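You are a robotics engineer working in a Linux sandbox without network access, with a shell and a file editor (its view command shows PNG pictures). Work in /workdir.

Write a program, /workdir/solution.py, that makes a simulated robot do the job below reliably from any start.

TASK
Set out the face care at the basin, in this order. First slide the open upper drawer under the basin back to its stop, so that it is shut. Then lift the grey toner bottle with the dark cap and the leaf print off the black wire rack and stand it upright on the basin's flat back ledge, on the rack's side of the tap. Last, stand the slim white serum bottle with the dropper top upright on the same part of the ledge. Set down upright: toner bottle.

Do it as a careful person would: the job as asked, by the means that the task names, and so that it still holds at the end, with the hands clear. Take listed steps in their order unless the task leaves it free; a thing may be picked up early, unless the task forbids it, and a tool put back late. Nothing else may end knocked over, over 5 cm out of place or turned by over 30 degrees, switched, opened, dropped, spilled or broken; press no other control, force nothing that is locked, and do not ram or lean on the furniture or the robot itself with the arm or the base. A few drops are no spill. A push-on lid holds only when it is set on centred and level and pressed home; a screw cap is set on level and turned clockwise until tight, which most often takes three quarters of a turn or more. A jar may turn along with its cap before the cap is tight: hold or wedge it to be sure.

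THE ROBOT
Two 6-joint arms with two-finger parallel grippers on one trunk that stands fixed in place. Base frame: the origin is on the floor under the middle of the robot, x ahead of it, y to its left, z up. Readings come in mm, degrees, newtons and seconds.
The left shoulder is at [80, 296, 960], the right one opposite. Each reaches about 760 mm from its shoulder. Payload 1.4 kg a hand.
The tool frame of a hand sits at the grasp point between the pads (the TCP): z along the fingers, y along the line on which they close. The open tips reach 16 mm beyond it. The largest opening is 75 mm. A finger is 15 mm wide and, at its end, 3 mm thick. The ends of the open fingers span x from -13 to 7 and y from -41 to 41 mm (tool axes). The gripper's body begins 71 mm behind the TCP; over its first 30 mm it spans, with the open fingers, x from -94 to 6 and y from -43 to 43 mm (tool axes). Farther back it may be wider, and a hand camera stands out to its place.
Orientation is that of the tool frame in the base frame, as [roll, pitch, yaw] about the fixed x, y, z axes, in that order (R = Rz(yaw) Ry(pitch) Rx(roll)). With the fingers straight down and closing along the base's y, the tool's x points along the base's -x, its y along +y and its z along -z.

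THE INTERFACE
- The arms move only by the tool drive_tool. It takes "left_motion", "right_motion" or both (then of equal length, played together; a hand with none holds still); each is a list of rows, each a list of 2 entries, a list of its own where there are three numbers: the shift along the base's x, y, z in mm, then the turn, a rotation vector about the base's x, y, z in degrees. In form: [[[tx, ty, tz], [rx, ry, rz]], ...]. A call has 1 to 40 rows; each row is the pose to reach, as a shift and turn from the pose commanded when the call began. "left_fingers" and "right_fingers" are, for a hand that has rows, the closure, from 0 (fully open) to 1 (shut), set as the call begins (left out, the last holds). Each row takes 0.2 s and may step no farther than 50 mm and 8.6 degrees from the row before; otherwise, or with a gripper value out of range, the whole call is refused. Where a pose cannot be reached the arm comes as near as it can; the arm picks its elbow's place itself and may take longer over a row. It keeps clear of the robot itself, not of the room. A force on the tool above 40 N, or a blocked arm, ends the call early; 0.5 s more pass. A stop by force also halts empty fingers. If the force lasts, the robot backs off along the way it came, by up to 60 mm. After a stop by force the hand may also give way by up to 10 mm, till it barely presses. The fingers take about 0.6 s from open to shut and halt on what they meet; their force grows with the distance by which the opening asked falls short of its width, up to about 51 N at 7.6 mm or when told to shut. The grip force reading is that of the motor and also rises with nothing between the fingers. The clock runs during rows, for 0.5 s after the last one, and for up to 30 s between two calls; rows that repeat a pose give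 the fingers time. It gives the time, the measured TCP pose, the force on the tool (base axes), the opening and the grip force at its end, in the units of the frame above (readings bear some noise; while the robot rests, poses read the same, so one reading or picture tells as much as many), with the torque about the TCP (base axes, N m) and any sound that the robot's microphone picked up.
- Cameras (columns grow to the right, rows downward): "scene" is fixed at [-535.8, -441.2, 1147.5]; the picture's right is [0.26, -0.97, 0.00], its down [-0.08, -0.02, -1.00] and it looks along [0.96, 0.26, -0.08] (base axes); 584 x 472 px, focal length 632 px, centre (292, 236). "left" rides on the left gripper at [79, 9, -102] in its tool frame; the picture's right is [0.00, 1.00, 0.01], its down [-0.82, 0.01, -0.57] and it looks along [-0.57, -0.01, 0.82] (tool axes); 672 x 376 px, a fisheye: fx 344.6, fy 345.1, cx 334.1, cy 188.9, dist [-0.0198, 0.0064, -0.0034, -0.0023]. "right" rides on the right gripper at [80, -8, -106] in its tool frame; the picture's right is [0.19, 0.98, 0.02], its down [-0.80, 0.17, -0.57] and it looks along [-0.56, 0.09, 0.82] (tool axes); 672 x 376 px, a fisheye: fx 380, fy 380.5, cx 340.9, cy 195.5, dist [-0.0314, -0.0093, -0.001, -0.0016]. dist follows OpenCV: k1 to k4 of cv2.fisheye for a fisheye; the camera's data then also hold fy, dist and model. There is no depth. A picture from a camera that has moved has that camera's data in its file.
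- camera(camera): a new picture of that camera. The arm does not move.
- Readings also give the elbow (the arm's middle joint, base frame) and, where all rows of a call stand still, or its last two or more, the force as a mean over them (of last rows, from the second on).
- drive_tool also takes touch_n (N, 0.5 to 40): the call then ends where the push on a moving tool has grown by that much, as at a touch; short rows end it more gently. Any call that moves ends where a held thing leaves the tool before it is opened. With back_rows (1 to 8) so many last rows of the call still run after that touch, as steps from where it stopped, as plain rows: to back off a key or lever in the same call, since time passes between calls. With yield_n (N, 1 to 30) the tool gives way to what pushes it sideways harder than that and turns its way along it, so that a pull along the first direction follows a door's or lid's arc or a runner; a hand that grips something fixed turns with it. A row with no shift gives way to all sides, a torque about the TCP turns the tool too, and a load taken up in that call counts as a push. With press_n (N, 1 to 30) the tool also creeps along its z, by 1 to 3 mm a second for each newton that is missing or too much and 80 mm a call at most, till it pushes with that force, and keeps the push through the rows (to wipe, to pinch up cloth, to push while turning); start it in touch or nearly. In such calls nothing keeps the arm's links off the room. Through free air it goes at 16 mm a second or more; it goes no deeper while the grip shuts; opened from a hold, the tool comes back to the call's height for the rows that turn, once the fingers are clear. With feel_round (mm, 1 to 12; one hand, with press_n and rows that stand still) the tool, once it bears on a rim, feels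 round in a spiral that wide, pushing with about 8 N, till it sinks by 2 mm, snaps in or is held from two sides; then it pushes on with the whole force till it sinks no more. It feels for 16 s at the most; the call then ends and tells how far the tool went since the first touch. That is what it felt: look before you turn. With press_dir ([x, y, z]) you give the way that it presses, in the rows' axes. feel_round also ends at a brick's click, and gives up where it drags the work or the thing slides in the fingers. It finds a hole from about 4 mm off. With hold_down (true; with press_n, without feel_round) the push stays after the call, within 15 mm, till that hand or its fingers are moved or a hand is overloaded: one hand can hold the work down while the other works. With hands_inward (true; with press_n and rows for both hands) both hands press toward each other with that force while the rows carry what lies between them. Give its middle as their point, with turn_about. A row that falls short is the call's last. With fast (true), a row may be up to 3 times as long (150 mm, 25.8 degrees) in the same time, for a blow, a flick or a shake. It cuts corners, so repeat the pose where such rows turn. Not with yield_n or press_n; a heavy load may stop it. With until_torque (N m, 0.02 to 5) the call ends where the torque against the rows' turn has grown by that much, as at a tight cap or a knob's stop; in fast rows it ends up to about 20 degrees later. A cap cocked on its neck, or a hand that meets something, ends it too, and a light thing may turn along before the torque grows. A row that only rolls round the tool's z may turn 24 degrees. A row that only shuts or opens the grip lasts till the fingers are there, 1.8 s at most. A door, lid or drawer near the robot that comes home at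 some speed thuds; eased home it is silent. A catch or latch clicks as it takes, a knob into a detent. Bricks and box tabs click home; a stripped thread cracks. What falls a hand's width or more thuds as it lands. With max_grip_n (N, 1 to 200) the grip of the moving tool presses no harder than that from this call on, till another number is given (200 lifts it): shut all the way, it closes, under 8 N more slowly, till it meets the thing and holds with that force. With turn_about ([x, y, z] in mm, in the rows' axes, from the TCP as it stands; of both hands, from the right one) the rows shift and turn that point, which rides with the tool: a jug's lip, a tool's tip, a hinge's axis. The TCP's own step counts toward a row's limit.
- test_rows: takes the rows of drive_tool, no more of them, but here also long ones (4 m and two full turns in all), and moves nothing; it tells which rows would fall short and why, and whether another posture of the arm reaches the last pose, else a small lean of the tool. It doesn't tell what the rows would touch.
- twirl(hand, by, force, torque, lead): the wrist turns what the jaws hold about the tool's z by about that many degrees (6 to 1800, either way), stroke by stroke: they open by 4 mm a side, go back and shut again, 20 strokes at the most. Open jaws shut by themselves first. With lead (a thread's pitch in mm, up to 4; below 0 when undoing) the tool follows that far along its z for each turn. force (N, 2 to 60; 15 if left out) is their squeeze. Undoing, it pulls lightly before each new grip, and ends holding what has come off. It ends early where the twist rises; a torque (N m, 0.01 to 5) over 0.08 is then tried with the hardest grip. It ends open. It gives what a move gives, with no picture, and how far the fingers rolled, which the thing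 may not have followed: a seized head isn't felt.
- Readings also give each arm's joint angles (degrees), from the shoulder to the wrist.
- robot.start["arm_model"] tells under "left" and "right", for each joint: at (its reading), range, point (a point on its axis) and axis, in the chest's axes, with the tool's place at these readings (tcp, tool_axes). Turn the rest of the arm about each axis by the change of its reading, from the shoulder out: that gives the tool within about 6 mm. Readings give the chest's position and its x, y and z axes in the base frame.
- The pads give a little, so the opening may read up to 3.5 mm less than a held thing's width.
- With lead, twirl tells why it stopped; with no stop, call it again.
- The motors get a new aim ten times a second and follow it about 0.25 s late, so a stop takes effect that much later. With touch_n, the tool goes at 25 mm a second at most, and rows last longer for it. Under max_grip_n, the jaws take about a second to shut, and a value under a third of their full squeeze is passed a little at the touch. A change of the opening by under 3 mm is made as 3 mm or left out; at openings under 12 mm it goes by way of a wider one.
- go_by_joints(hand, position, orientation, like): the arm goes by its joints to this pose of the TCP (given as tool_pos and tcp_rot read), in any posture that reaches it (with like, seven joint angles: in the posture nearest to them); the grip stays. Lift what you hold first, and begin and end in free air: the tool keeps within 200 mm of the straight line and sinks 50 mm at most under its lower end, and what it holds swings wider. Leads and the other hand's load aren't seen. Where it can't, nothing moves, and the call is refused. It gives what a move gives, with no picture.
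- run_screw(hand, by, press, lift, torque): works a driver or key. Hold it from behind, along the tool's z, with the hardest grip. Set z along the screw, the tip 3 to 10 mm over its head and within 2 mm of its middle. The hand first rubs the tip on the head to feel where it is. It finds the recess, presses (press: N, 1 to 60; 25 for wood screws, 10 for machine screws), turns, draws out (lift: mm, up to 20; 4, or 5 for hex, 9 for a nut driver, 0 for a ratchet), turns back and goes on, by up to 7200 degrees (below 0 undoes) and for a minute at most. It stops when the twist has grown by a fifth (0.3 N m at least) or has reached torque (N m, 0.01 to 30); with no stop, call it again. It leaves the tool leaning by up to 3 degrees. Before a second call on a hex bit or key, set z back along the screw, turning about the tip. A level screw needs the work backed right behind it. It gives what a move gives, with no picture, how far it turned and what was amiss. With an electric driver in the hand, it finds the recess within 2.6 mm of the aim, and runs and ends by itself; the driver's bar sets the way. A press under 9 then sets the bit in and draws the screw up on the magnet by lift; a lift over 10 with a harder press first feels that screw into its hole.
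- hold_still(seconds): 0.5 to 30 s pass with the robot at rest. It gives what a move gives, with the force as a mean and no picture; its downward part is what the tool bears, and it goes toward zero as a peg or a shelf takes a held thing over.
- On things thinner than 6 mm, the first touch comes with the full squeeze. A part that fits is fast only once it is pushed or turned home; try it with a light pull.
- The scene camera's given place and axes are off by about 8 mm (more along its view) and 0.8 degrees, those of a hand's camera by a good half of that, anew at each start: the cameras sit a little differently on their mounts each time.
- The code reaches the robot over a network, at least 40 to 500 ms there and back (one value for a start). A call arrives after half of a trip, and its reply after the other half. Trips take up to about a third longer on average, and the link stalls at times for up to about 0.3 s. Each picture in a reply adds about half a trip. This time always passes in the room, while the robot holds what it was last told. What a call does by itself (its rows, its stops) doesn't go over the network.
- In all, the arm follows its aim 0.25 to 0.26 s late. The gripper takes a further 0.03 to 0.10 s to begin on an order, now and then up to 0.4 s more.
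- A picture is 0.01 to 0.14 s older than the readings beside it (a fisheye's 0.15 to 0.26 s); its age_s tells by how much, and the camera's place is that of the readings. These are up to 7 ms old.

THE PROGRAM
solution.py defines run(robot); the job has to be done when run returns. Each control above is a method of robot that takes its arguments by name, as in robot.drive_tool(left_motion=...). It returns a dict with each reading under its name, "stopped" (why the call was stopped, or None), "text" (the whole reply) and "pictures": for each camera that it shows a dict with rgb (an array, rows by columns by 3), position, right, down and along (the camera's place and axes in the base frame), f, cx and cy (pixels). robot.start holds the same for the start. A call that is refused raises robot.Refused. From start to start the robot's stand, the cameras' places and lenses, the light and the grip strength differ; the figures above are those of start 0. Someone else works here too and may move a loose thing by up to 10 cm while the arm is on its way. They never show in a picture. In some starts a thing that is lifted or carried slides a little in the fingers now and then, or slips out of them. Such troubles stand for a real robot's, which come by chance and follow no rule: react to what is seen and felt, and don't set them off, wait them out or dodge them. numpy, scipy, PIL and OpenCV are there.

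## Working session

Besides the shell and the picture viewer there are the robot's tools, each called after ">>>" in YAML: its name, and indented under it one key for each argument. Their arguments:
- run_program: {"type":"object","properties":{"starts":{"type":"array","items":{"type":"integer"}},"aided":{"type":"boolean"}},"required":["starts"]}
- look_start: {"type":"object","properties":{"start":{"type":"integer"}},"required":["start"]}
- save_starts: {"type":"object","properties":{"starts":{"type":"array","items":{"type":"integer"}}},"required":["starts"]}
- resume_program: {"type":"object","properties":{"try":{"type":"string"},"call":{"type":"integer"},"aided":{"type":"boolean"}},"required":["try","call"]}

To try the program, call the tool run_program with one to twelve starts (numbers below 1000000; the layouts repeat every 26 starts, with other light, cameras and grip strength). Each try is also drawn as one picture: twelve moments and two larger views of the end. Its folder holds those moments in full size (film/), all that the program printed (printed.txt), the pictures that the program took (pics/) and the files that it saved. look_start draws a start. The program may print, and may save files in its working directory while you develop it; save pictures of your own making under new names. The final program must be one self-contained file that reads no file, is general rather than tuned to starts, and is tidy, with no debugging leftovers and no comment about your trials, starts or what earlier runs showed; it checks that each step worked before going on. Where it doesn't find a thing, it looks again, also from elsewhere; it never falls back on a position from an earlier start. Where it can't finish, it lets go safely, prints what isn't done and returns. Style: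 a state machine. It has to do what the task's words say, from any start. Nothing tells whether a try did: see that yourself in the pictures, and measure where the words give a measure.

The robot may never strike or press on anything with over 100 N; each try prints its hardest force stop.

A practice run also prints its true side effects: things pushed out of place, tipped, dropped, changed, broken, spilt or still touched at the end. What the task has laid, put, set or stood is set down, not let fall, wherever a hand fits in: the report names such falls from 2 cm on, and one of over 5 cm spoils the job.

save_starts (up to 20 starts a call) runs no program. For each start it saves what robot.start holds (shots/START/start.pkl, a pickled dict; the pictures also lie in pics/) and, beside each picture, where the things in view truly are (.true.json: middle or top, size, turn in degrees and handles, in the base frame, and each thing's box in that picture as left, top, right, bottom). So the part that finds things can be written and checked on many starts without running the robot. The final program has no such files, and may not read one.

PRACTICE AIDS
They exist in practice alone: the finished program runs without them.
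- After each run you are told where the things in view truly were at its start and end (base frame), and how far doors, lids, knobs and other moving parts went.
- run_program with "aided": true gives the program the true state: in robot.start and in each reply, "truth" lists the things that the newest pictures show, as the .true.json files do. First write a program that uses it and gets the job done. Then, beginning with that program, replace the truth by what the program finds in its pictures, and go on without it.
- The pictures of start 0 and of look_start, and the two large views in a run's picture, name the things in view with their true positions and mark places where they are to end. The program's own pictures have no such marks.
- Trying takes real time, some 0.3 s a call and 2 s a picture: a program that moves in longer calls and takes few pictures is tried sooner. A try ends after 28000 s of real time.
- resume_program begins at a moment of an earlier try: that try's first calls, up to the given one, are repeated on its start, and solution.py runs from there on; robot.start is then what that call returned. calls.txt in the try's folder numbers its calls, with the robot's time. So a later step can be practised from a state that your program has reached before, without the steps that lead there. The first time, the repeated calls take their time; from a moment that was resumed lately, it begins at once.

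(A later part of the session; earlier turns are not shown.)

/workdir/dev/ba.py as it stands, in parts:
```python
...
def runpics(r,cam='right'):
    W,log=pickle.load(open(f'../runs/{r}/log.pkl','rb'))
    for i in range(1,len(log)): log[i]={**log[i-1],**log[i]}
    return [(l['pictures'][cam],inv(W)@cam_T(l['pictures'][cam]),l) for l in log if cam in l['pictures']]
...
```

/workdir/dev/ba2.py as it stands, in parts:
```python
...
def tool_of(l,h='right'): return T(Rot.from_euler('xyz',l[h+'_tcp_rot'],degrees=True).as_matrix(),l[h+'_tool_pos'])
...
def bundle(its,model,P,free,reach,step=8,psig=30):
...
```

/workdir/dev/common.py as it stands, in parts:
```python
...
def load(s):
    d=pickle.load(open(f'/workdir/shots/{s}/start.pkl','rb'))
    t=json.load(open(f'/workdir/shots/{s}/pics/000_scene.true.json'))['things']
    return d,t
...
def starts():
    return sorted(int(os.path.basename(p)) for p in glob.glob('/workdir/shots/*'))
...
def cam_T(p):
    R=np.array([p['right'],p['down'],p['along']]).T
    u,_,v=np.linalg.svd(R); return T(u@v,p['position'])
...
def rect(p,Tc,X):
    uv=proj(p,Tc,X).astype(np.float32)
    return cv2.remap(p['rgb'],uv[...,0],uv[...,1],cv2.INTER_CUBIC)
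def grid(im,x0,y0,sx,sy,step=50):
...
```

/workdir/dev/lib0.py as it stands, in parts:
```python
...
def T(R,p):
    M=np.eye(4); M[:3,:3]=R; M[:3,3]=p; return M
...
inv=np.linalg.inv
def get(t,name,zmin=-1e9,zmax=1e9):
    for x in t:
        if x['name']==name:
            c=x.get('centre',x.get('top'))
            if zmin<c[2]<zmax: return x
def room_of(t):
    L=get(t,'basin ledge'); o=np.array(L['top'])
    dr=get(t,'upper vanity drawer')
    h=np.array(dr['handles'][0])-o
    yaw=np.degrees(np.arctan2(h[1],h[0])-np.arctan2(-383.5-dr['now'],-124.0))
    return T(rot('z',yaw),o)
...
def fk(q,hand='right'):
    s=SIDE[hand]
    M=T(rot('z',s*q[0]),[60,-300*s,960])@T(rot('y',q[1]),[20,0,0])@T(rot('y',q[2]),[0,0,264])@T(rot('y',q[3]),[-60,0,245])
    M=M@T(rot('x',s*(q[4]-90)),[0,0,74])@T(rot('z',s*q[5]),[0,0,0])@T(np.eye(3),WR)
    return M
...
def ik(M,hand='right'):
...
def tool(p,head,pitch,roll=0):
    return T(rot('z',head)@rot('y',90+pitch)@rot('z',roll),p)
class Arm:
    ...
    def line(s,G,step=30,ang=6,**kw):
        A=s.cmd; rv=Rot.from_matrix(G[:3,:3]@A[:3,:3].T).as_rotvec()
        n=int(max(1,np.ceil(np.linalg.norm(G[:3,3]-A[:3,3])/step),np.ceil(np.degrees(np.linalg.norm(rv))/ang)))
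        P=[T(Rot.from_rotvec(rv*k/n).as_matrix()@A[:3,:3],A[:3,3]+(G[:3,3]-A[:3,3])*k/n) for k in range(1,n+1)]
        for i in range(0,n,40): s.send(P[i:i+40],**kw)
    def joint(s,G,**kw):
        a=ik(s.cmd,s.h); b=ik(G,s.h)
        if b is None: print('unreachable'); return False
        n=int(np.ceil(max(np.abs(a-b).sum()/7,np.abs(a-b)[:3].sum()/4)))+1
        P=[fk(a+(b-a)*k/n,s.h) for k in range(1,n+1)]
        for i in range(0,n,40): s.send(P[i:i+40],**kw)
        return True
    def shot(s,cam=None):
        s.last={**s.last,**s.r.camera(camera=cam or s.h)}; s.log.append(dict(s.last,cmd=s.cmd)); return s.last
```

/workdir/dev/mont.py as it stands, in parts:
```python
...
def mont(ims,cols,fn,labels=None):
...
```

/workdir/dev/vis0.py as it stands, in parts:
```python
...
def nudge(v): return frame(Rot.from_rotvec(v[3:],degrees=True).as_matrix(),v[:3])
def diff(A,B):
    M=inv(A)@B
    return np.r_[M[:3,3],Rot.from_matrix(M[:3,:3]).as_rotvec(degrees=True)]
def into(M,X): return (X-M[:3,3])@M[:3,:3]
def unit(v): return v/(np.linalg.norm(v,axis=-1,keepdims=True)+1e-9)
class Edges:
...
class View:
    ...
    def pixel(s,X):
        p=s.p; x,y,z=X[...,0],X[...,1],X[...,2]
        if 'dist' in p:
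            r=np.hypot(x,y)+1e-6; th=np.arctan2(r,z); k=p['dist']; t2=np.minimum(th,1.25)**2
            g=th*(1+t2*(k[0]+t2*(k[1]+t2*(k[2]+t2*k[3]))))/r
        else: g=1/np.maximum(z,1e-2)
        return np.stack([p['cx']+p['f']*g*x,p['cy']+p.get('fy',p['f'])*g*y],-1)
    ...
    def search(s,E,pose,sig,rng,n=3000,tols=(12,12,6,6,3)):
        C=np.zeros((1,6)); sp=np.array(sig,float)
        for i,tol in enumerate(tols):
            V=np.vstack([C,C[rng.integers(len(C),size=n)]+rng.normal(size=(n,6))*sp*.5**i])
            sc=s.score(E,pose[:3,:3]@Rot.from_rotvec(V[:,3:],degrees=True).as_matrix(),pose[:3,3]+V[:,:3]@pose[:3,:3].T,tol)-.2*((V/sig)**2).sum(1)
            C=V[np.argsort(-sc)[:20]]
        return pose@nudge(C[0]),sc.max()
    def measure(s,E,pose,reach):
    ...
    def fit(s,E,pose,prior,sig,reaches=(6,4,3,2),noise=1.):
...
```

>>> run_program:
  starts: [1,4,24]
  aided: true

```text
start 1: the program ran to its end; ended at 43 s after 28 calls; force stops 1, the hardest at 54 N; side effects: none; picture: runs/005_start1/film.png
truly, at the start (base frame, mm): upper vanity drawer middle [470.0, -457.0, 608.0], slid to 80.0 (shut 0.0, open 290.0); face toner bottle middle [173.0, -800.0, 1081.0], turned 154.0 degrees; basin ledge top [262.0, -767.0, 856.0], turned 174.0 degrees; face serum bottle middle [99.0, -750.0, 1083.0], turned 144.0 degrees; pothos vine middle [23.0, -700.0, 843.0], turned to 0.0 degrees (shut -25.0, open 25.0); travel shampoo bottle middle [204.0, -760.0, 1054.0], turned 130.0 degrees; basin plug middle [449.0, -638.0, 795.0], slid to -0.0 (shut 0.0, open 18.0); micellar water bottle middle [132.0, -781.0, 1102.0], turned 170.0 degrees; hair oil bottle pump middle [-37.0, -565.0, 717.0], slid to -0.0 (shut 0.0, open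 14.0); self tan tube middle [82.0, -545.0, 635.0], turned 149.0 degrees; pothos vine middle [25.0, -702.0, 1112.0], turned to 0.0 degrees (shut -25.0, open 25.0); basin mixer collar middle [436.0, -787.0, 968.0], turned to 90.0 degrees (shut 0.0, open 90.0); basin tap lever middle [439.0, -786.0, 996.0], turned to -0.0 degrees (shut 0.0, open 25.0); face cleanser bottle pump middle [-42.0, -483.0, 709.0], slid to -0.0 (shut 0.0, open 14.0); face toner bottle middle [100.0, -444.0, 631.0], turned 144.0 degrees; mascara middle [13.0, -573.0, 607.0], turned 174.0 degrees
truly, at the end (base frame, mm): upper vanity drawer middle [461.0, -537.0, 608.0], slid to -0.0 (shut 0.0, open 290.0); face toner bottle middle [173.0, -800.0, 1081.0], turned 154.0 degrees; basin ledge top [262.0, -767.0, 856.0], turned 174.0 degrees; face serum bottle middle [99.0, -750.0, 1083.0], turned 144.0 degrees; face toner bottle middle [100.0, -444.0, 631.0], turned 144.0 degrees; hair mask jar middle [31.0, -460.0, 622.0], turned 144.0 degrees; self tan tube middle [82.0, -545.0, 635.0], turned 149.0 degrees; face cleanser bottle pump middle [-42.0, -483.0, 709.0], slid to -0.0 (shut 0.0, open 14.0); face cleanser pump bottle middle [-44.0, -487.0, 619.0], turned 144.0 degrees; basin plug middle [449.0, -638.0, 795.0], slid to -0.0 (shut 0.0, open 18.0); mascara middle [13.0, -573.0, 607.0], turned 174.0 degrees; hair oil bottle pump middle [-37.0, -565.0, 717.0], slid to -0.0 (shut 0.0, open 14.0); oak door middle [784.0, 135.0, 1004.0], turned to 9.0 degrees (shut 0.0, open 100.0); hair oil pump bottle middle [-41.0, -568.0, 623.0], turned 134.0 degrees
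truly, parts that move: upper vanity drawer slides from 0 (shut) to 290 (open) mm: 80 at the start, -0 to 80 on the way, -0 at the end; pothos vine turns from -25 (shut) to 25 (open) degrees: 0 at the start, 0 to 0 on the way, 0 at the end; basin plug slides from 0 (shut) to 18 (open) mm: -0 at the start, -0 to -0 on the way, -0 at the end; hair oil bottle pump slides from 0 (shut) to 14 (open) mm: -0 at the start, -0 to -0 on the way, -0 at the end; pothos vine turns from -25 (shut) to 25 (open) degrees: 0 at the start, 0 to 0 on the way, 0 at the end; basin mixer collar turns from 0 (shut) to 90 (open) degrees: 90 at the start, 90 to 90 on the way, 90 at the end; basin tap lever turns from 0 (shut) to 25 (open) degrees: -0 at the start, -0 to -0 on the way, -0 at the end; face cleanser bottle pump slides from 0 (shut) to 14 (open) mm: -0 at the start, -0 to -0 on the way, -0 at the end
 -0.04] gap 0.0 45.5 None []
   op 105 tcp [  37.  -470.4 -113.2] F [-0.  -1.6 -1.5] drawer 80.0
t 32.6 err [-4.2  2.3 -0.7] [-0.2  0.7 -0.7] q [ 34.6  72.8 102.8  72.9 151.9  70.2] dq [0.57, 0.58, -0.47, 0.99, -1.24, 0.57] F [0.0, 5.9, -3.2] [0.0, 0.0, -0.15] gap 0.0 45.4 None []
   op 90 tcp [  38.5 -457.1 -112.9] F [ 0.6 -5.9 -3.2] drawer 75.0
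t 33.9 err [-3.9  1.2 -0.5] [-0.2  1.  -0.8] q [ 32.   71.7 106.   69.  154.2  67.8] dq [0.38, 0.64, -0.52, 1.18, -1.15, 0.4] F [-0.3, 7.6, -4.1] [-0.01, 0.0, -0.14] gap 0.0 45.4 None []
   op 75 tcp [  38.1 -441.  -112.7] F [ 1.1 -7.5 -4.1] drawer 59.5
t 35.1 err [-3.8  2.1 -0.4] [-0.3  1.1 -0.6] q [ 29.6  70.6 109.1  64.7 156.6  65.2] dq [0.56, 0.77, -0.64, 1.47, -1.07, 0.62] F [0.0, 5.8, -2.7] [0.03, 0.02, -0.14] gap 0.0 45.5 None []
   op 60 tcp [  38.1 -426.9 -112.6] F [ 0.6 -5.8 -2.7] drawer 45.3
t 36.2 err [-3.8  2.3  0. ] [-0.2  1.1 -0.4] q [ 27.   69.1 112.6  59.4 159.1  61.6] dq [0.71, 0.62, -0.42, 1.54, -0.98, 0.72] F [0.3, 5.8, -3.4] [0.03, 0.04, -0.14] gap 0.0 45.5 None []
   op 45 tcp [  38.1 -412.1 -112.2] F [ 0.3 -5.8 -3.4] drawer 30.7
t 37.4 err [-3.9 -0.5 -0.7] [-0.3  1.  -0.4] q [ 23.5  67.6 116.4  52.2 162.1  56.5] dq [0.14, 0.71, -0.12, 0.98, -0.44, 0.61] F [-0.7, 3.8, -4.0] [0.03, 0.02, -0.09] gap 0.0 45.1 None []
   op 30 tcp [  37.9 -394.3 -112.9] F [ 1.1 -3.7 -4. ] drawer 12.4
t 38.6 err [-2.9  1.  -2.2] [-0.1  0.7 -0.2] q [ 20.6  65.9 120.   43.8 164.5  50. ] dq [0.36, 0.95, -0.47, 1.28, -0.48, 1.07] F [-1.2, 3.1, -3.2] [0.05, -0.03, -0.06] gap 0.0 45.0 None []
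   op 15 tcp [  37.1 -380.9 -114.4] F [ 1.5 -3.  -3.2] drawer 0.1
t 39.7 err [-3.4 13.3 -0.7] [1.8 2.4 0.7] q [ 20.2  62.3 124.6  34.5 163.7  40.5] dq [3.24, -0.25, -0.68, 4.11, -3.53, 1.58] F [-4.0, 18.9, 3.0] [-0.02, -0.01, -0.13] gap 0.0 45.8 None []
   op 0 tcp [  38.9 -378.1 -112.9] F [  6.  -18.4   3. ] drawer -0.0
t 41.0 err [-2.4 30.5 -3.6] [5.1 3.9 1.1] q [ 20.3  59.3 128.   26.6 161.   32.2] dq [6.8, -0.65, -3.35, 13.78, -8.03, 7.69] F [-1.4, 0.4, 1.8] [0.12, 0.06, -0.09] gap 0.0 0.0 stopped in row 3 (right hand): the force on the tool passed its limit at 54 N (the readings are from after the stop) (hand on the robot's body); the commanded pose is now the measured one []
   op -15 tcp [  39.6 -380.3 -115.8] F [ 1.4 -0.3  1.8] drawer -0.0
t 43.3 err [-0.3 27.4  0.8] [3.9 3.2 2.1] q [ 40.   69.9 100.9  71.6 147.5  63.7] dq [4.45, -3.09, -0.16, -2.84, -4.23, -7.16] F [-0.1, -2.8, 3.6] [0.01, -0.04, 0.07] gap 0.0 0.1 None []

start 4: the program ran to its end; ended at 56 s after 30 calls; force stops 0; side effects: none; picture: runs/005_start4/film.png
truly, at the start (base frame, mm): upper vanity drawer middle [634.0, 159.0, 597.0], slid to 80.0 (shut 0.0, open 290.0); face toner bottle middle [691.0, -290.0, 1069.0], turned -158.0 degrees; basin ledge top [727.0, -203.0, 845.0], turned -138.0 degrees; face serum bottle middle [602.0, -318.0, 1069.0], turned -149.0 degrees; hair oil bottle pump middle [376.0, -291.0, 706.0], slid to -0.0 (shut 0.0, open 14.0); face cleanser bottle pump middle [312.0, -240.0, 698.0], slid to -0.0 (shut 0.0, open 14.0); pothos vine middle [518.0, -336.0, 832.0], turned to 0.0 degrees (shut -25.0, open 25.0); toothpaste tube middle [233.0, -351.0, 626.0], turned 152.0 degrees; hair oil pump bottle middle [376.0, -296.0, 612.0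], turned -178.0 degrees; face cleanser pump bottle middle [313.0, -244.0, 608.0], turned -168.0 degrees; hair mask jar middle [343.0, -170.0, 613.0], turned -168.0 degrees; pothos vine middle [520.0, -336.0, 1101.0], turned to 0.0 degrees (shut -25.0, open 25.0); mascara middle [416.0, -259.0, 603.0], turned -138.0 degrees; hand cream tube middle [233.0, -236.0, 603.0], turned -168.0 degrees; lipstick middle [286.0, -384.0, 581.0], turned -138.0 degrees; self tan tube middle [441.0, -189.0, 629.0], turned -163.0 degrees
truly, at the end (base frame, mm): upper vanity drawer middle [688.0, 99.0, 597.0], slid to -0.0 (shut 0.0, open 290.0); face toner bottle middle [691.0, -290.0, 1069.0], turned -158.0 degrees; basin ledge top [727.0, -203.0, 845.0], turned -138.0 degrees; face serum bottle middle [602.0, -318.0, 1069.0], turned -149.0 degrees; travel shampoo bottle middle [677.0, -241.0, 1043.0], turned -128.0 degrees; pothos vine middle [520.0, -336.0, 1101.0], turned to 0.0 degrees (shut -25.0, open 25.0); micellar water bottle middle [650.0, -313.0, 1092.0], turned -165.0 degrees; pothos vine middle [518.0, -336.0, 832.0], turned to 0.0 degrees (shut -25.0, open 25.0); basin plug middle [755.0, 23.0, 784.0], slid to -0.0 (shut 0.0, open 18.0); pothos vine middle [525.0, -333.0, 1333.0], turned to -0.0 degrees (shut -25.0, open 25.0); basin tap lever middle [859.0, -84.0, 985.0], turned to -0.0 degrees (shut 0.0, open 25.0); votive candle middle [704.0, -351.0, 1239.0], turned -152.0 degrees; basin mixer collar middle [857.0, -86.0, 957.0], turned to 90.0 degrees (shut 0.0, open 90.0); hair oil bottle pump middle [376.0, -291.0, 706.0], slid to -0.0 (shut 0.0, open 14.0); face toner bottle middle [377.0, -108.0, 617.0], turned -168.0 degrees; face cleanser bottle pump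 middle [312.0, -240.0, 698.0], slid to -0.0 (shut 0.0, open 14.0)
truly, parts that move: upper vanity drawer slides from 0 (shut) to 290 (open) mm: 80 at the start, -0 to 80 on the way, -0 at the end; hair oil bottle pump slides from 0 (shut) to 14 (open) mm: -0 at the start, -0 to -0 on the way, -0 at the end; face cleanser bottle pump slides from 0 (shut) to 14 (open) mm: -0 at the start, -0 to -0 on the way, -0 at the end; pothos vine turns from -25 (shut) to 25 (open) degrees: 0 at the start, 0 to 0 on the way, 0 at the end; pothos vine turns from -25 (shut) to 25 (open) degrees: 0 at the start, 0 to 0 on the way, 0 at the end; door handle turns from 0 (shut) to 40 (open) degrees: -0 at the start, -0 to -0 on the way, -0 at the end; basin tap lever turns from 0 (shut) to 25 (open) degrees: -0 at the start, -0 to -0 on the way, -0 at the end; basin mixer collar turns from 0 (shut) to 90 (open) degrees: 90 at the start, 90 to 90 on the way, 90 at the end
7 err [-2.6  4.1  1.8] [-0.2  0.4  0.3] q [-13.3  73.6  96.  -43.9  17.2  56. ] dq [-0.58, -0.58, 0.85, 0.31, -0.37, -0.15] F [-5.2, 1.8, 3.1] [0.08, -0.03, 0.12] gap 0.0 38.1 None []
   op 75 tcp [-142.1 -462.6 -112.3] F [ 2.6 -4.8  3.1] drawer 79.8
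t 39.4 err [-4.4  5.6  1.8] [-0.5  0.6  0.1] q [-11.9  74.7  94.  -45.6  18.1  58.9] dq [-0.86, -0.6, 1.02, 0.37, -0.86, -0.22] F [-6.0, 2.3, 3.5] [-0.02, -0.02, 0.01] gap 0.0 38.8 None []
   op 60 tcp [-141.8 -449.9 -112.3] F [ 2.9 -5.7  3.5] drawer 67.2
t 41.0 err [-4.4  5.5  1.8] [-0.5  0.6 -0. ] q [-10.2  75.9  91.5 -46.6  19.4  61.5] dq [-0.77, -0.54, 0.95, 0.42, -0.95, -0.11] F [-4.9, 2.6, 3.3] [-0.07, -0.02, 0.0] gap 0.0 39.2 None []
   op 45 tcp [-141.8 -434.8 -112.3] F [ 1.9 -5.2  3.3] drawer 52.0
t 42.6 err [-4.3  5.9  1.8] [-0.5  0.5 -0.1] q [ -8.7  77.   88.9 -47.1  20.6  63.5] dq [-0.83, -0.61, 1.02, 0.39, -1.11, -0.22] F [-4.1, 2.9, 4.4] [0.02, 0.02, 0.04] gap 0.0 38.3 None []
   op 30 tcp [-142.  -420.1 -112.3] F [ 1.1 -4.9  4.4] drawer 37.6
t 44.3 err [-3.9  5.5  2.2] [-0.5  0.4 -0.4] q [ -7.1  78.4  85.7 -47.2  21.8  65.3] dq [-0.74, -0.44, 0.74, 0.27, -1.25, -0.22] F [-6.4, 2.3, 3.5] [0.01, -0.09, 0.03] gap 0.0 38.4 None []
   op 15 tcp [-142.1 -404.5 -111.9] F [ 3.2 -6.   3.5] drawer 22.1
t 45.9 err [-0.   3.   3.1] [ 0.  -0.3  0.2] q [ -5.3  79.5  82.4 -47.2  24.2  66.8] dq [-0.39, -0.64, 0.61, -0.17, -0.16, -0.28] F [-4.8, 0.6, 4.0] [0.0, -0.13, 0.02] gap 0.0 38.7 None []
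   op 0 tcp [-143.2 -385.  -111. ] F [ 3.2 -3.7  4. ] drawer -0.0
t 47.3 err [-7.6 12.   1.8] [-0.8 -0.  -0.8] q [ -5.   81.   79.9 -46.7  23.2  67.9] dq [-1.49, -0.53, 1.54, -0.48, -2.43, -0.54] F [-11.6, 4.7, 5.1] [0.08, -0.25, 0.3] gap 0.0 38.8 None []
   op -15 tcp [-143.7 -381.7 -112.3] F [  5.4 -11.3   5.1] drawer -0.0
t 49.1 err [-10.4  16.7  -5. ] [-1.   1.9 -0.5] q [ -4.2  83.   76.2 -44.1  24.1  69. ] dq [-2.03, -0.04, 1.59, 0.96, -2.77, -0.63] F [-14.2, 6.6, 6.2] [0.06, -0.13, 0.11] gap 0.0 38.4 None []
   op -30 tcp [-144.8 -372.1 -119.1] F [  6.1 -14.4   6.2] drawer -0.0
t 50.5 err [-19.5  26.9  -5.1] [-2.4  2.9 -2.5] q [ -4.3  84.7  72.7 -42.   21.7  70. ] dq [-3.42, -0.0, 2.18, 1.57, -6.37, -0.69] F [-16.3, 10.8, 6.0] [0.08, -0.13, 0.16] gap 0.0 38.3 None []
   op -45 tcp [-144.9 -370.7 -119.2] F [  4.8 -19.    6. ] drawer -0.0
t 54.4 err [-0.9 -1.4 -6.5] [0.1 0.6 0.2] q [-15.5  73.3  97.7 -39.3  15.7  49.9] dq [0.14, 0.97, -0.4, -0.13, 0.43, 0.14] F [2.8, 0.9, -3.9] [0.03, 0.01, 0.08] gap 0.0 38.8 None []

start 24: the program ran to its end; ended at 57 s after 31 calls; force stops 0; side effects: none; picture: runs/005_start24/film.png
truly, at the start (base frame, mm): upper vanity drawer middle [493.0, 36.0, 598.0], slid to 80.0 (shut 0.0, open 290.0); face toner bottle middle [547.0, -414.0, 1068.0], turned -163.0 degrees; basin ledge top [581.0, -327.0, 846.0], turned -138.0 degrees; face serum bottle middle [459.0, -437.0, 1074.0], turned -158.0 degrees; pothos vine middle [371.0, -458.0, 833.0], turned to 0.0 degrees (shut -25.0, open 25.0); travel shampoo bottle middle [530.0, -366.0, 1044.0], turned 152.0 degrees; door handle middle [421.0, 429.0, 1017.0], turned to -0.0 degrees (shut 0.0, open 40.0); micellar water bottle middle [503.0,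 -435.0, 1093.0], turned -158.0 degrees; pothos vine middle [373.0, -458.0, 1102.0], turned to 0.0 degrees (shut -25.0, open 25.0); hair oil bottle pump middle [230.0, -411.0, 707.0], slid to -0.0 (shut 0.0, open 14.0); self tan tube middle [296.0, -310.0, 631.0], turned -163.0 degrees; face cleanser bottle pump middle [167.0, -359.0, 699.0], slid to -0.0 (shut 0.0, open 14.0); basin plug middle [612.0, -102.0, 785.0], slid to -0.0 (shut 0.0, open 18.0); hand cream tube middle [486.0, -202.0, 602.0], turned -140.0 degrees; mascara middle [270.0, -380.0, 599.0], turned -138.0 degrees; face toner bottle middle [233.0, -228.0, 621.0], turned -168.0 degrees
truly, at the end (base frame, mm): upper vanity drawer middle [546.0, -24.0, 598.0], slid to -0.0 (shut 0.0, open 290.0); face toner bottle middle [547.0, -414.0, 1068.0], turned -163.0 degrees; basin ledge top [581.0, -327.0, 846.0], turned -138.0 degrees; face serum bottle middle [459.0, -437.0, 1074.0], turned -158.0 degrees; pothos vine middle [373.0, -458.0, 1102.0], turned to 0.0 degrees (shut -25.0, open 25.0); travel shampoo bottle middle [530.0, -366.0, 1044.0], turned 152.0 degrees; micellar water bottle middle [503.0, -435.0, 1093.0], turned -158.0 degrees; pothos vine middle [371.0, -458.0, 833.0], turned to 0.0 degrees (shut -25.0, open 25.0); basin plug middle [612.0, -102.0, 785.0], slid to -0.0 (shut 0.0, open 18.0); pothos vine middle [378.0, -455.0, 1334.0], turned to -0.0 degrees (shut -25.0, open 25.0); votive candle middle [559.0, -467.0, 1239.0], turned -86.0 degrees; basin tap lever middle [715.0, -209.0, 986.0], turned to -0.0 degrees (shut 0.0, open 25.0); basin mixer collar middle [713.0, -212.0, 958.0], turned to 90.0 degrees (shut 0.0, open 90.0); face toner bottle middle [233.0, -228.0, 621.0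], turned -168.0 degrees; sea shell middle [712.0, -333.0, 1245.0], turned -48.0 degrees; self tan tube middle [296.0, -310.0, 631.0], turned -163.0 degrees
truly, parts that move: upper vanity drawer slides from 0 (shut) to 290 (open) mm: 80 at the start, -0 to 80 on the way, -0 at the end; pothos vine turns from -25 (shut) to 25 (open) degrees: 0 at the start, 0 to 0 on the way, 0 at the end; door handle turns from 0 (shut) to 40 (open) degrees: -0 at the start, -0 to -0 on the way, -0 at the end; pothos vine turns from -25 (shut) to 25 (open) degrees: 0 at the start, 0 to 0 on the way, 0 at the end; hair oil bottle pump slides from 0 (shut) to 14 (open) mm: -0 at the start, -0 to -0 on the way, -0 at the end; face cleanser bottle pump slides from 0 (shut) to 14 (open) mm: -0 at the start, -0 to -0 on the way, -0 at the end; basin plug slides from 0 (shut) to 18 (open) mm: -0 at the start, -0 to -0 on the way, -0 at the end; basin mixer collar turns from 0 (shut) to 90 (open) degrees: 90 at the start, 90 to 90 on the way, 90 at the end
wer 80.0
t 43.5 err [-4.9  3.9 -1.8] [0.1 1.2 0.2] q [  5.5  62.2 136.9 -73.5  37.3  61.4] dq [-0.58, -0.16, 0.91, 0.78, -0.33, -0.43] F [-2.8, 2.7, 0.3] [-0.01, -0.06, 0.06] gap 0.0 40.1 None []
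   op 75 tcp [-140.2 -463.7 -115.1] F [ 0.3 -3.9  0.3] drawer 75.9
t 44.9 err [-4.9  4.1 -2.4] [0.2 1.2 0.1] q [  7.4  62.5 134.3 -72.6  38.8  63.1] dq [-0.57, -0.06, 0.76, 0.75, -0.41, -0.41] F [-1.9, 2.0, 1.9] [-0.05, -0.1, -0.01] gap 0.0 39.9 None []
   op 60 tcp [-140.2 -448.8 -115.7] F [ 0.1 -2.8  1.9] drawer 61.4
t 46.1 err [-5.5  4.8 -3. ] [0.3 1.5 0.3] q [  9.1  62.7 132.  -71.3  40.5  64.6] dq [-0.63, -0.11, 1.04, 0.83, -0.2, -0.37] F [-2.1, 2.9, 3.3] [-0.03, -0.07, -0.01] gap 0.0 39.9 None []
   op 45 tcp [-140.2 -434.8 -116.3] F [-0.3 -3.6  3.3] drawer 48.5
t 47.5 err [-5.4  4.7 -3.3] [0.4 1.7 0.2] q [ 10.8  63.  129.2 -69.6  41.9  65.9] dq [-0.56, -0.12, 0.95, 1.1, -0.2, -0.34] F [-2.8, 3.0, 2.3] [-0.1, -0.07, -0.01] gap 0.0 40.5 None []
   op 30 tcp [-140.3 -419.6 -116.6] F [ 0.1 -4.1  2.3] drawer 33.6
t 48.7 err [-5.2  4.7 -3.7] [0.5 1.5 0.2] q [ 12.3  63.4 126.3 -68.   43.1  67. ] dq [-0.58, -0.11, 0.88, 1.08, -0.31, -0.37] F [-1.3, 0.9, 1.6] [-0.04, 0.03, -0.06] gap 0.0 39.7 None []
   op 15 tcp [-140.4 -404.5 -117. ] F [ 0.4 -1.5  1.6] drawer 18.6
t 50.1 err [-5.   3.6 -1.9] [0.2 0.9 0. ] q [ 13.9  63.8 123.5 -67.1  44.3  68.1] dq [-0.39, -0.18, 1.04, 0.22, -0.34, -0.27] F [-3.3, 3.5, 3.7] [-0.03, -0.07, -0.02] gap 0.0 40.3 None []
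   op 0 tcp [-139.9 -388.5 -115.2] F [ 0.2 -4.8  3.7] drawer -0.0
t 51.3 err [-12.5  12.3  -4.1] [ 0.1  2.1 -0.1] q [ 14.2  64.2 122.2 -65.4  44.3  68.7] dq [-1.41, -0.35, 2.83, 0.03, -1.5, -0.57] F [-11.0, 10.3, 8.2] [0.04, -0.34, 0.47] gap 0.0 40.7 None []
   op -15 tcp [-140.  -385.1 -117.4] F [  1.4 -15.    8.2] drawer -0.0
t 52.7 err [-17.5  13.5 -17.1] [1.4 5.3 0.5] q [ 15.7  65.7 118.7 -60.8  46.2  69.8] dq [-1.14, 0.47, 2.55, 2.63, -0.68, -0.27] F [-9.3, 8.3, 4.1] [-0.08, -0.23, 0.43] gap 0.0 39.8 None []
   op -30 tcp [-137.  -374.2 -130.4] F [  1.5 -12.4   4.1] drawer -0.0
t 54.1 err [-26.6  24.3 -17.6] [ 0.7  7.2 -0.3] q [ 15.4  66.  117.3 -58.5  44.6  70.4] dq [-2.6, -0.0, 4.52, 2.84, -3.3, -0.4] F [-17.1, 19.0, 10.5] [-0.13, -0.42, 0.81] gap 0.0 40.5 None []
   op -45 tcp [-137.4 -373.3 -130.9] F [  0.2 -25.6  10.5] drawer -0.0
t 57.0 err [-2.6 -0.5 -4.9] [0.3 1.  0.4] q [  2.9  62.9 139.8 -75.2  35.5  58.9] dq [0.31, 0.84, 0.04, -0.21, 0.71, 0.5] F [-0.3, -0.6, -2.8] [0.07, 0.09, 0.1] gap 0.0 39.5 None []
```

```bash
cd /workdir/dev; cat > fba.py <<'E'
from ba2 import *
F=dict(xi0=-7,xi1=-46,t0=3.5,t1=8.5,t2=11.5,t3=23,t4=25,t5=25.5,tip=14.5,zb=-62,xo=6,xo2=6)
def fmodel(F,gap=75):
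    g=type('o',(),F); L=[]
    def a(n,p,q,w): L.append((n,'edge',np.array(p,float),np.array(q,float),w))
    for s in (1,-1):
        y=lambda t:s*(gap/2+t)
        a('in',(g.xi0,y(0),11),(g.xi1,y(0),-40),(0,-s,0))
        a('o1',(g.xo,y(g.t0),12),(g.xo,y(g.t1),-8),(0,s,0))
        a('o2',(g.xo,y(g.t2),-18),(g.xo2,y(g.t3),-44),(0,s,0))
        a('o3',(g.xo2,y(g.t4),-52),(g.xo2,y(g.t5),-60),(0,s,0))
        a('tip',(g.xo,y(.5),g.tip),(g.xo,y(2),g.tip),(0,0,1))
    a('bar',(g.xo2,-gap/2+16,g.zb),(g.xo2,-gap/2+30,g.zb),(0,0,1))
    return L
if __name__=='__main__':
    its=[]
    ls=[load(s)[0] for s in starts()]
    for r in ['004_start0','004_start10','005_start1','005_start4','005_start24']: ls.append(runpics(r)[1][2])
    for i,d in enumerate(ls):
        for h in ('right','left'):
            if h not in d['pictures']: continue
            p=d['pictures'][h]; its.append(dict(n=f'{i}{h}',v=View(p),prior=inv(tool_of(d,h))@cam_T(p),sig=[3,3,6,.4,.4,.4]))
    E=Edges(fmodel(F),3)
    for it in its:
        it['pose'],sc=it['v'].search(E,it['prior'],it['sig'],rng,n=1000); it['v']._maps={}; it['v']._dist=None; it['v'].found=None
    for reach in (8,8,6,6,4,4,3,2,2):
        r,I,sd=bundle(its,fmodel,F,list(F),reach,step=2,psig=3)
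        print(reach,len(r),np.median(np.abs(r)))
    print({k:(round(F[k],2),round(float(s),1)) for k,s in zip(F,sd)})
    for i,l in enumerate(fmodel(F)): print(l[0],(I==i).sum(),round(np.median(r[I==i]),2),round(np.median(np.abs(r[I==i])),2),end='; ')
    json.dump(F,open('F.json','w'))
    D=np.array([diff(it['prior'],it['pose']) for it in its]); print(D.mean(0).round(2).tolist(),D.std(0).round(2).tolist())
    ims=[]
    for r in ['005_start1','005_start4','005_start24','004_start0']:
        for p,M,l in runpics(r)[:6]:
            v=View(p); pr=inv(tool_of(l))@cam_T(p); L=fmodel(F,l['right_finger_gap']); E=Edges(L,2); sig=[3,3,6,.4,.4,.4]
            M,sc=v.search(E,pr,sig,rng,n=1000); M,a,b,H=v.fit(E,M,pr,sig)
            print(r,l['right_finger_gap'],a,b,diff(pr,M),'tcp in cam',inv(M)[:3,3])
    for r in ['005_start1','005_start4','005_start24']:
        v=runpics(r)
        ims+=[v[1][0]['rgb'][::-1,::-1],v[5][0]['rgb'][::-1,::-1],(v if r=='005_start1' else runpics(r,'left'))[-1][0]['rgb'][::-1,::-1]]
    mont([cv2.resize(i,None,fx=.75,fy=.75,interpolation=cv2.INTER_AREA) for i in ims],3,'/tmp/a.png')
E
python3 fba.py
```

```text
8 8111 0.27749316869618035
8 7736 0.23477064143189408
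6 7621 0.22829695344491746
6 7589 0.2290521022484439
4 7481 0.18523116501542772
4 7565 0.1808603658530008
3 7499 0.16848504176836254
2 7389 0.16535329258438547
2 7360 0.16249030334892844
{'xi0': (-9.12, 0.7), 'xi1': (-42.65, 0.7), 't0': (1.72, 0.1), 't1': (5.3, 0.1), 't2': (7.98, 0.3), 't3': (16.71, 0.3), 't4': (20.12, 0.2), 't5': (20.43, 0.2), 'tip': (11.94, 0.6), 'zb': (-65.68, 0.6), 'xo': (9.51, 0.5), 'xo2': (11.44, 0.5)}
in 1806 -0.02 0.21; o1 632 -0.04 0.11; o2 833 0.03 0.11; o3 155 0.07 0.44; tip 126 0.03 0.22; in 1845 -0.02 0.25; o1 625 -0.02 0.11; o2 794 0.03 0.11; o3 171 0.04 0.46; tip 118 0.03 0.23; bar 255 0.01 0.11; [0.65, 0.16, -0.28, 0.01, 0.1, 0.04] [2.92, 2.05, 5.44, 0.22, 0.23, 0.26]
005_start1 75.0 116 125 [-6.9  0.8 -0.   0.1 -0.4 -0.2] tcp in cam [ 17.8 -13.  132.6]
005_start1 75.0 111 125 [-7.2  0.5  0.2 -0.  -0.5 -0.3] tcp in cam [ 17.8 -13.  132.6]
005_start1 52.9 100 125 [-5.8  1.4  0.9  0.4 -0.9 -0.1] tcp in cam [ 17.5 -13.  131.9]
005_start1 30.0 90 125 [-5.6  0.7  5.8  0.6 -0.7 -0.1] tcp in cam [ 16.9 -11.9 127.2]
005_start1 0.0 37 125 [-6.5  0.2  6.2  0.2 -0.1  0.2] tcp in cam [ 16.3 -12.2 126.8]
005_start1 0.0 40 125 [-13.   -4.   -6.9   0.3  -0.6   0.3] tcp in cam [ 24.4  -8.1 139.5]
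005_start4 75.1 106 118 [ 4.1  1.6  6.7 -0.3  0.5 -0. ] tcp in cam [-15.6   9.5 127.2]
005_start4 75.1 113 118 [ 4.1  1.7  6.3 -0.2  0.5 -0. ] tcp in cam [-15.5   9.5 127.2]
005_start4 52.9 103 114 [4.1 2.2 7.9 0.1 0.5 0.1] tcp in cam [-15.4   9.5 125.9]
005_start4 30.0 91 112 [4.1 2.9 9.9 0.3 0.4 0.2] tcp in cam [-15.1   9.3 123.9]
005_start4 0.0 60 118 [ 5.4  2.2  0.5 -0.1  0.2  0.5] tcp in cam [-16.1   9.2 133.4]
005_start4 0.0 56 118 [ 5.3  2.2  1.6 -0.1  0.2  0.5] tcp in cam [-15.9   9.2 132.3]
005_start24 74.9 119 125 [ 2.7 -0.6 -8.5  0.2  0.1  0.1] tcp in cam [  4.2   9.8 140.6]
005_start24 74.9 121 125 [ 2.5 -0.5 -8.6  0.2  0.2 -0.1] tcp in cam [  4.1   9.8 140.7]
005_start24 52.9 96 125 [ 2.2 -1.2 -4.9  0.2  0.4  0.1] tcp in cam [  3.8  10.4 137.1]
005_start24 29.9 93 125 [ 3.1 -0.  -3.1  0.5  0.1  0.1] tcp in cam [  3.8   9.8 135.1]
005_start24 0.0 47 125 [ 3.2 -0.6 -3.1  0.2 -0.  -0.2] tcp in cam [  4.    9.7 135.2]
005_start24 0.0 42 125 [ 3.3 -0.6 -2.3  0.  -0.1  0.2] tcp in cam [  4.2   9.1 134.4]
004_start0 75.1 117 125 [ 5.5  3.3 -5.7 -0.   0.4  0.1] tcp in cam [-11.3   2.6 138.3]
004_start0 75.1 115 125 [ 5.1  3.  -5.5 -0.1  0.4  0.1] tcp in cam [-11.2   2.6 138.3]
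004_start0 75.1 104 125 [ 5.   3.  -5.6 -0.1  0.4  0.1] tcp in cam [-11.2   2.5 138.3]
004_start0 75.1 100 125 [ 5.1  3.1 -5.6  0.   0.3  0.1] tcp in cam [-11.3   2.6 138.3]
004_start0 75.1 107 125 [ 5.3  3.5 -5.5 -0.   0.3  0. ] tcp in cam [-11.2   2.6 138.2]
004_start0 75.1 103 125 [ 5.3  2.8 -6.2  0.1  0.3 -0. ] tcp in cam [-11.3   2.5 138.3]
```

View /tmp/a.png

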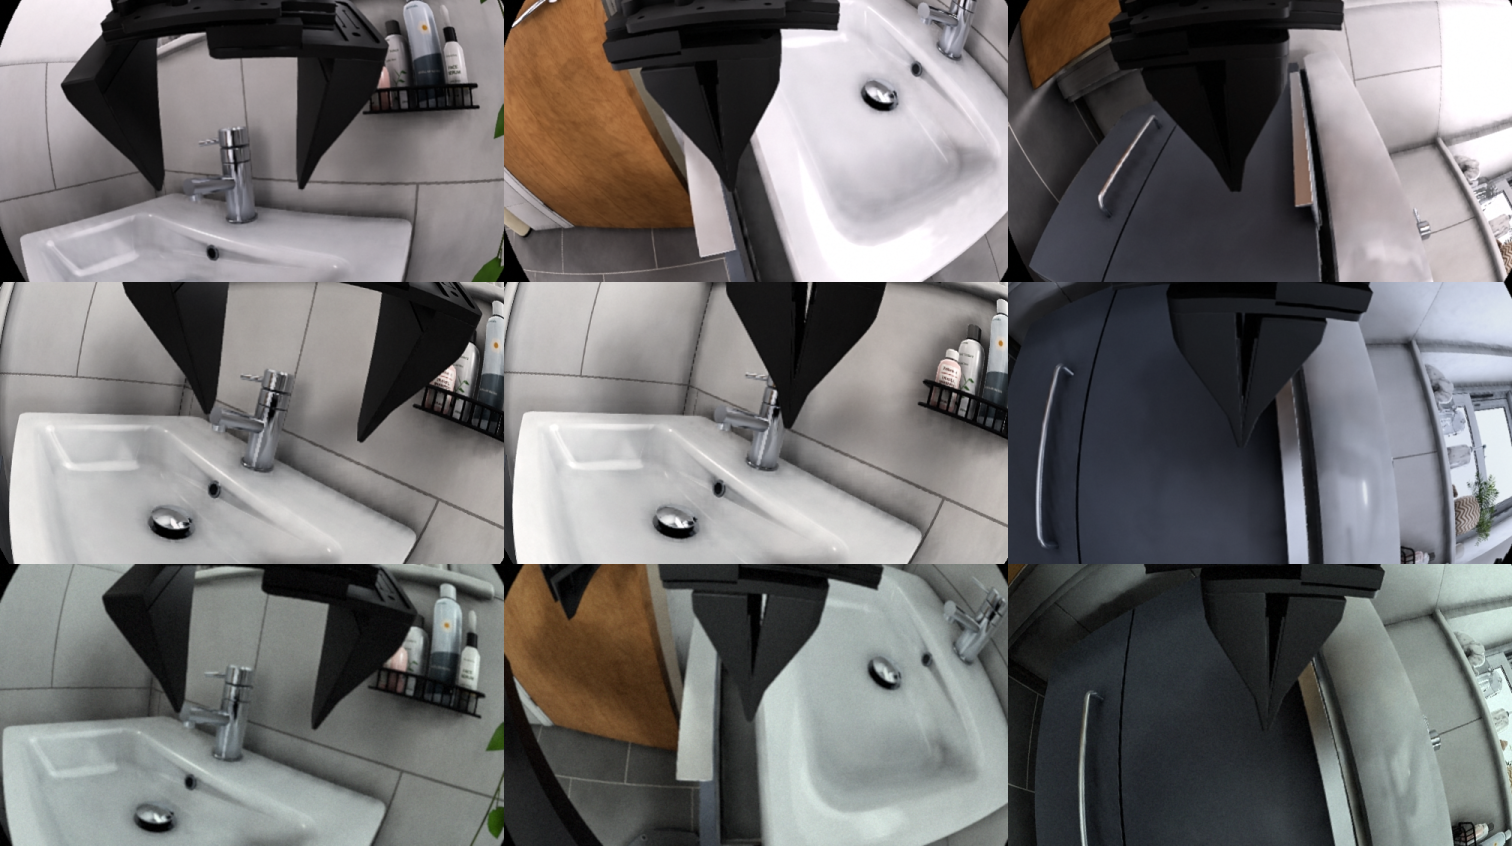

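```bash
cd /workdir/dev; cat > fba2.py <<'E'
from ba2 import *
F=dict(xi0=-9,xi1=-42,yi0=0,yi1=0,t0=1.7,t1=5.3,t2=8,t3=16.7,tip=12,zb=-65.7,xo=9.5,xo1=9.5,xo2=9.5,xo3=11.4,xb=11.4)
if os.path.exists('F2.json'): F.update(json.load(open('F2.json')))
def fmodel(F,gap=75):
    g=type('o',(),F); L=[]
    def a(n,p,q,w): L.append((n,'edge',np.array(p,float),np.array(q,float),w))
    for s in (1,-1):
        y=lambda t:s*(gap/2+t)
        if gap>10: a('in',(g.xi0,y(g.yi0),8),(g.xi1,y(g.yi1),-40),(0,-s,0))
        a('o1',(g.xo,y(g.t0),10),(g.xo1,y(g.t1),-8),(0,s,0))
        a('o2',(g.xo2,y(g.t2),-20),(g.xo3,y(g.t3),-46),(0,s,0))
        a('tip',(g.xo,y(g.t0-1.8),g.tip),(g.xo,y(g.t0-.6),g.tip),(0,0,1))
    a('bar',(g.xb,-gap/2+16,g.zb),(g.xb,-gap/2+30,g.zb),(0,0,1))
    return L
if __name__=='__main__':
    G=[]; sig=np.array([3,3,6,.4,.4,.4])
    for s in starts():
        d=load(s)[0]
        for h in ('right','left'): G.append(dict(vs=[(View(d['pictures'][h]),d[h+'_finger_gap'])],prior=inv(tool_of(d,h))@cam_T(d['pictures'][h])))
    for r in sys.argv[1:]:
        v=runpics(r)[1:5]; G.append(dict(vs=[(View(p),l['right_finger_gap']) for p,M,l in v],prior=inv(tool_of(v[0][2]))@cam_T(v[0][0])))
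    E=Edges(fmodel(F),3)
    for g in G:
        v=g['vs'][0][0]; g['pose'],sc=v.search(E,g['prior'],sig,rng,n=800); v._maps={}; v._dist=v.found=None
    free=list(F)
    for reach in (6,6,6,4,4,4,3,3,3,2,2,2,2):
        A=np.eye(len(free))/4; gg=np.zeros(len(free)); keep=[]; R=[]
        for g in G:
            M=g['pose']; r=[];Jc=[];Jp=[];ww=[]
            for v,gap in g['vs']:
                E=Edges(fmodel(F,gap),2); idx,tg,n,w,seen=v.measure(E,M,reach)
                res=lambda M,Y:((v.pixel(into(M,Y[idx]))-tg)*n).sum(1); r0=res(M,E.P); r.append(r0)
                Jc.append(np.array([(res(M@nudge(e*.01),E.P)-r0)*100 for e in np.eye(6)]).T)
                Jp.append(np.array([(res(M,Edges(fmodel({**F,k:F[k]+.01},gap),2,E.counts).P)-r0)*100 for k in free]).T)
                ww.append(w/(1+(r0/(reach*.3))**2)**2*(3 if len(g['vs'])>1 else 1))
            r,Jc,Jp,ww=map(np.concatenate,(r,Jc,Jp,ww)); S=1/sig**2; R.append(np.median(np.abs(r)))
            Hc=inv(Jc.T@(Jc*ww[:,None])+np.diag(S)); gc=Jc.T@(ww*r)+diff(g['prior'],M)*S; B=Jp.T@(Jc*ww[:,None])
            A+=Jp.T@(Jp*ww[:,None])-B@Hc@B.T; gg+=Jp.T@(ww*r)-B@Hc@gc; keep.append((Hc,gc,B))
        dp=-np.linalg.solve(A,gg)
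        for k,d in zip(free,dp): F[k]+=float(d)
        for g,(Hc,gc,B) in zip(G,keep): g['pose']=g['pose']@nudge(-Hc@(gc+B.T@dp))
    print(np.median(R),np.round(R[-3:],2).tolist()); print({k:(round(F[k],2),round(float(s),1)) for k,s in zip(F,np.sqrt(np.diag(inv(A))))})
    json.dump(F,open('F2.json','w'))
    D=np.array([diff(it['prior'],it['pose']) for it in G]); print(D.mean(0).round(2).tolist(),D.std(0).round(2).tolist())
    for g in G[-3:]:
        for v,gap in g['vs']:
            M,a,b,H=v.fit(Edges(fmodel(F,gap),2),g['pose'],g['prior'],sig); print(gap,a,b,inv(M)[:3,3])
E
python3 fba2.py 005_start1 005_start4 005_start24
```

```text
0.10901022664574485 [0.16, 0.17, 0.14]
{'xi0': (-11.42, 0.8), 'xi1': (-53.52, 0.8), 'yi0': (-0.13, 0.1), 'yi1': (2.46, 0.1), 't0': (3.94, 0.1), 't1': (7.0, 0.1), 't2': (10.52, 0.2), 't3': (19.82, 0.2), 'tip': (15.7, 0.6), 'zb': (-64.88, 0.6), 'xo': (7.1, 0.4), 'xo1': (7.25, 0.4), 'xo2': (7.9, 0.4), 'xo3': (9.3, 0.4), 'xb': (10.38, 0.8)}
[0.56, 0.05, 0.1, 0.01, 0.1, 0.04] [2.93, 2.08, 5.61, 0.23, 0.28, 0.24]
75.0 112 117 [ 18.2 -13.  132.2]
52.9 108 117 [ 18.1 -13.  132. ]
30.0 92 117 [ 18.  -13.1 132.4]
0.0 35 55 [ 17.2 -12.6 132.7]
75.1 105 107 [-15.4   9.6 126.7]
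52.9 102 102 [-15.4   9.5 126.6]
30.0 101 101 [-15.4   9.4 127.3]
0.0 32 48 [-15.7  10.5 133.5]
74.9 113 117 [  4.2  10.  140.5]
52.9 111 117 [  4.2   9.9 140.3]
29.9 110 117 [  4.1   9.8 140.1]
0.0 28 55 [  4.3  10.8 142.5]
```

```bash
cd /workdir/dev; cat > bprof.py <<'E'
from ba2 import *
poses=pickle.load(open('poses.pkl','rb'))
ims=[];k=4
for r,i in [('004_start0',8),('004_start10',7)]:
    W,log=pickle.load(open(f'../runs/{r}/log.pkl','rb')); v=runpics(r); M=poses[f'{r}_{i}']
    for name in ('face toner bottle','face serum bottle','micellar water bottle','travel shampoo bottle'):
        b=get(log[0]['truth'],name,900); c=into(W,np.array(b['centre'])); c[2]=164
        d=unit((c-M[:3,3])*[1,1,0]); sdir=np.array([d[1],-d[0],0])
        us,zs=np.meshgrid(np.arange(-30,30,1/k),np.arange(180,0,-1/k))
        X=c+us[...,None]*sdir+zs[...,None]*[0,0,1]
        ims.append(grid(((rect(v[i][0],M,X)/255)**.7*255).astype(np.uint8),-30,180,k,-k,10)); print(name,b['size'],M[:3,3]-c)
mont(ims,8,'/tmp/a.png')
E
python3 bprof.py
```

```text
face toner bottle [41.0, 41.0, 119.0] [ 106.6 -274.9   33. ]
face serum bottle [25.0, 25.0, 125.0] [  17.4 -235.7   33. ]
micellar water bottle [43.0, 43.0, 170.0] [  61.  -261.8   33. ]
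travel shampoo bottle [30.0, 30.0, 68.0] [ 130.5 -230.8   33. ]
face toner bottle [40.0, 40.0, 121.0] [  98.9 -254.8   29.2]
face serum bottle [25.0, 25.0, 121.0] [  10.1 -222.6   29.2]
micellar water bottle [44.0, 44.0, 166.0] [  57.9 -231.4   29.2]
travel shampoo bottle [30.0, 30.0, 68.0] [ 118.9 -208.8   29.2]
```

View /tmp/a.png

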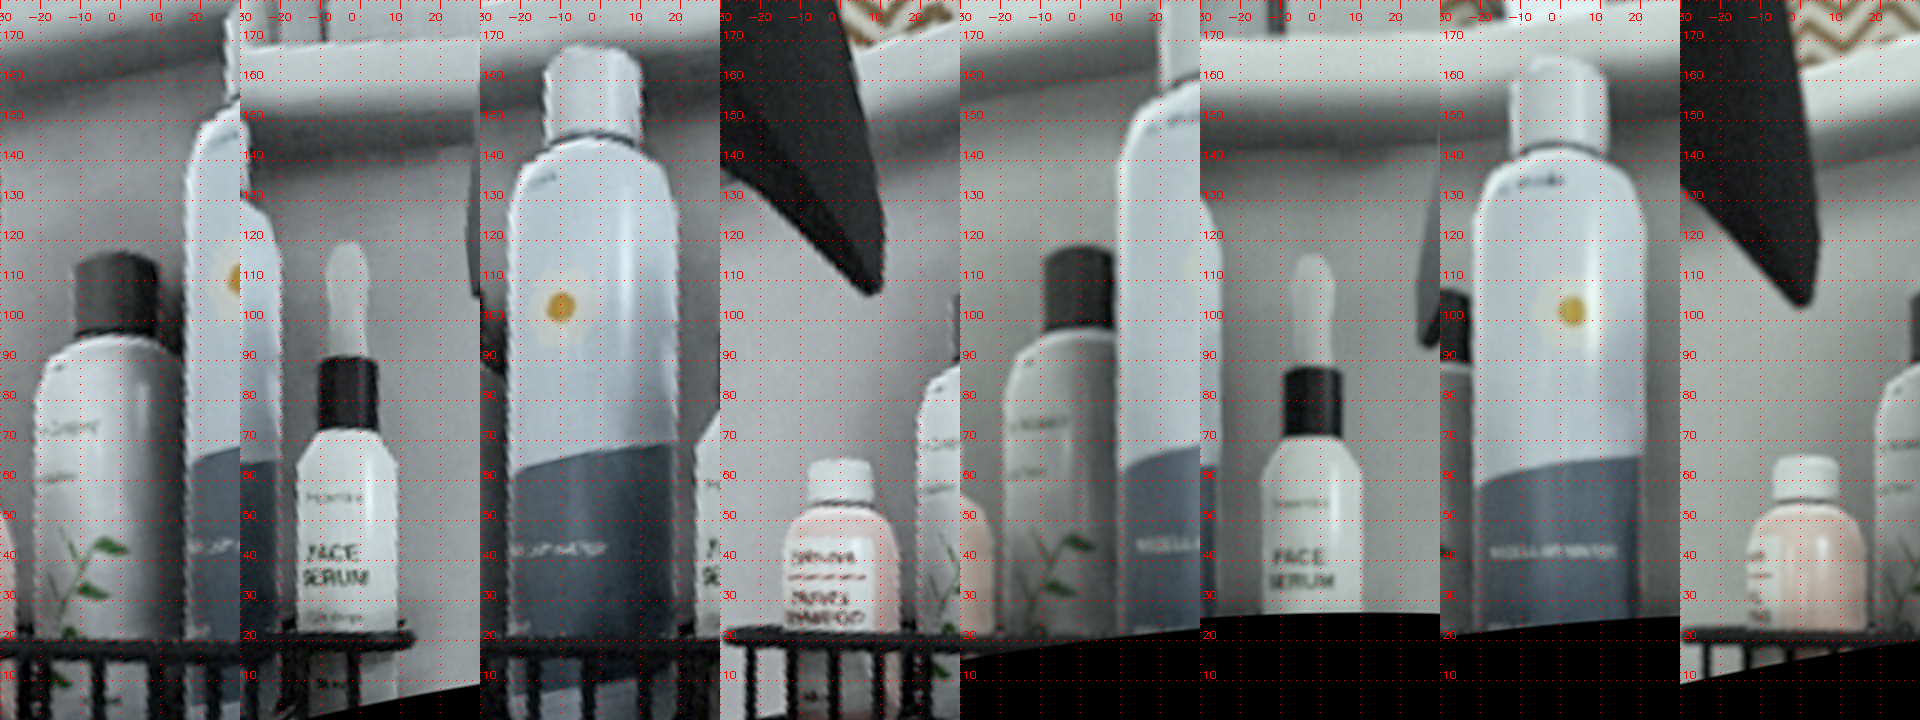

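```bash
cd /workdir/dev; cat > exp3.py <<'E'
import builtins
def run(robot):
    W=room_of(robot.start['truth']); a=Arm(robot); a.log.append(robot.start)
    try:
        G=a.cmd.copy(); G[2,3]+=70; a.line(G)
        for p,h,pi in [((60,-250,160),130,50),((110,-170,235),110,35),((40,-130,255),80,25),((120,-110,260),100,25),((170,-100,255),110,25),((125,-70,260),95,15),((60,-70,265),75,10),((78,-35,272),85,10),((80,-5,274),85,10),((90,-100,260),100,20),((30,-130,170),110,25),((10,-60,125),110,15),((0,-130,120),120,45),((0,-350,100),160,80)]:
            for dh,dp in ((0,0),(5,-5),(10,-10),(20,-10),(25,-15)):
                q=ik(W@tool(p,h+dh,pi+dp))
                if q is not None and q[2]>35:
                    a.joint(fk(q)); a.shot(); break
    finally:
        pickle.dump((W,a.log),open('log.pkl','wb'))
def print(*a): builtins.print(*a,file=open('out.txt','a'))
E
cat lib0.py exp3.py > ../solution.py
```

```text
(no output)
```

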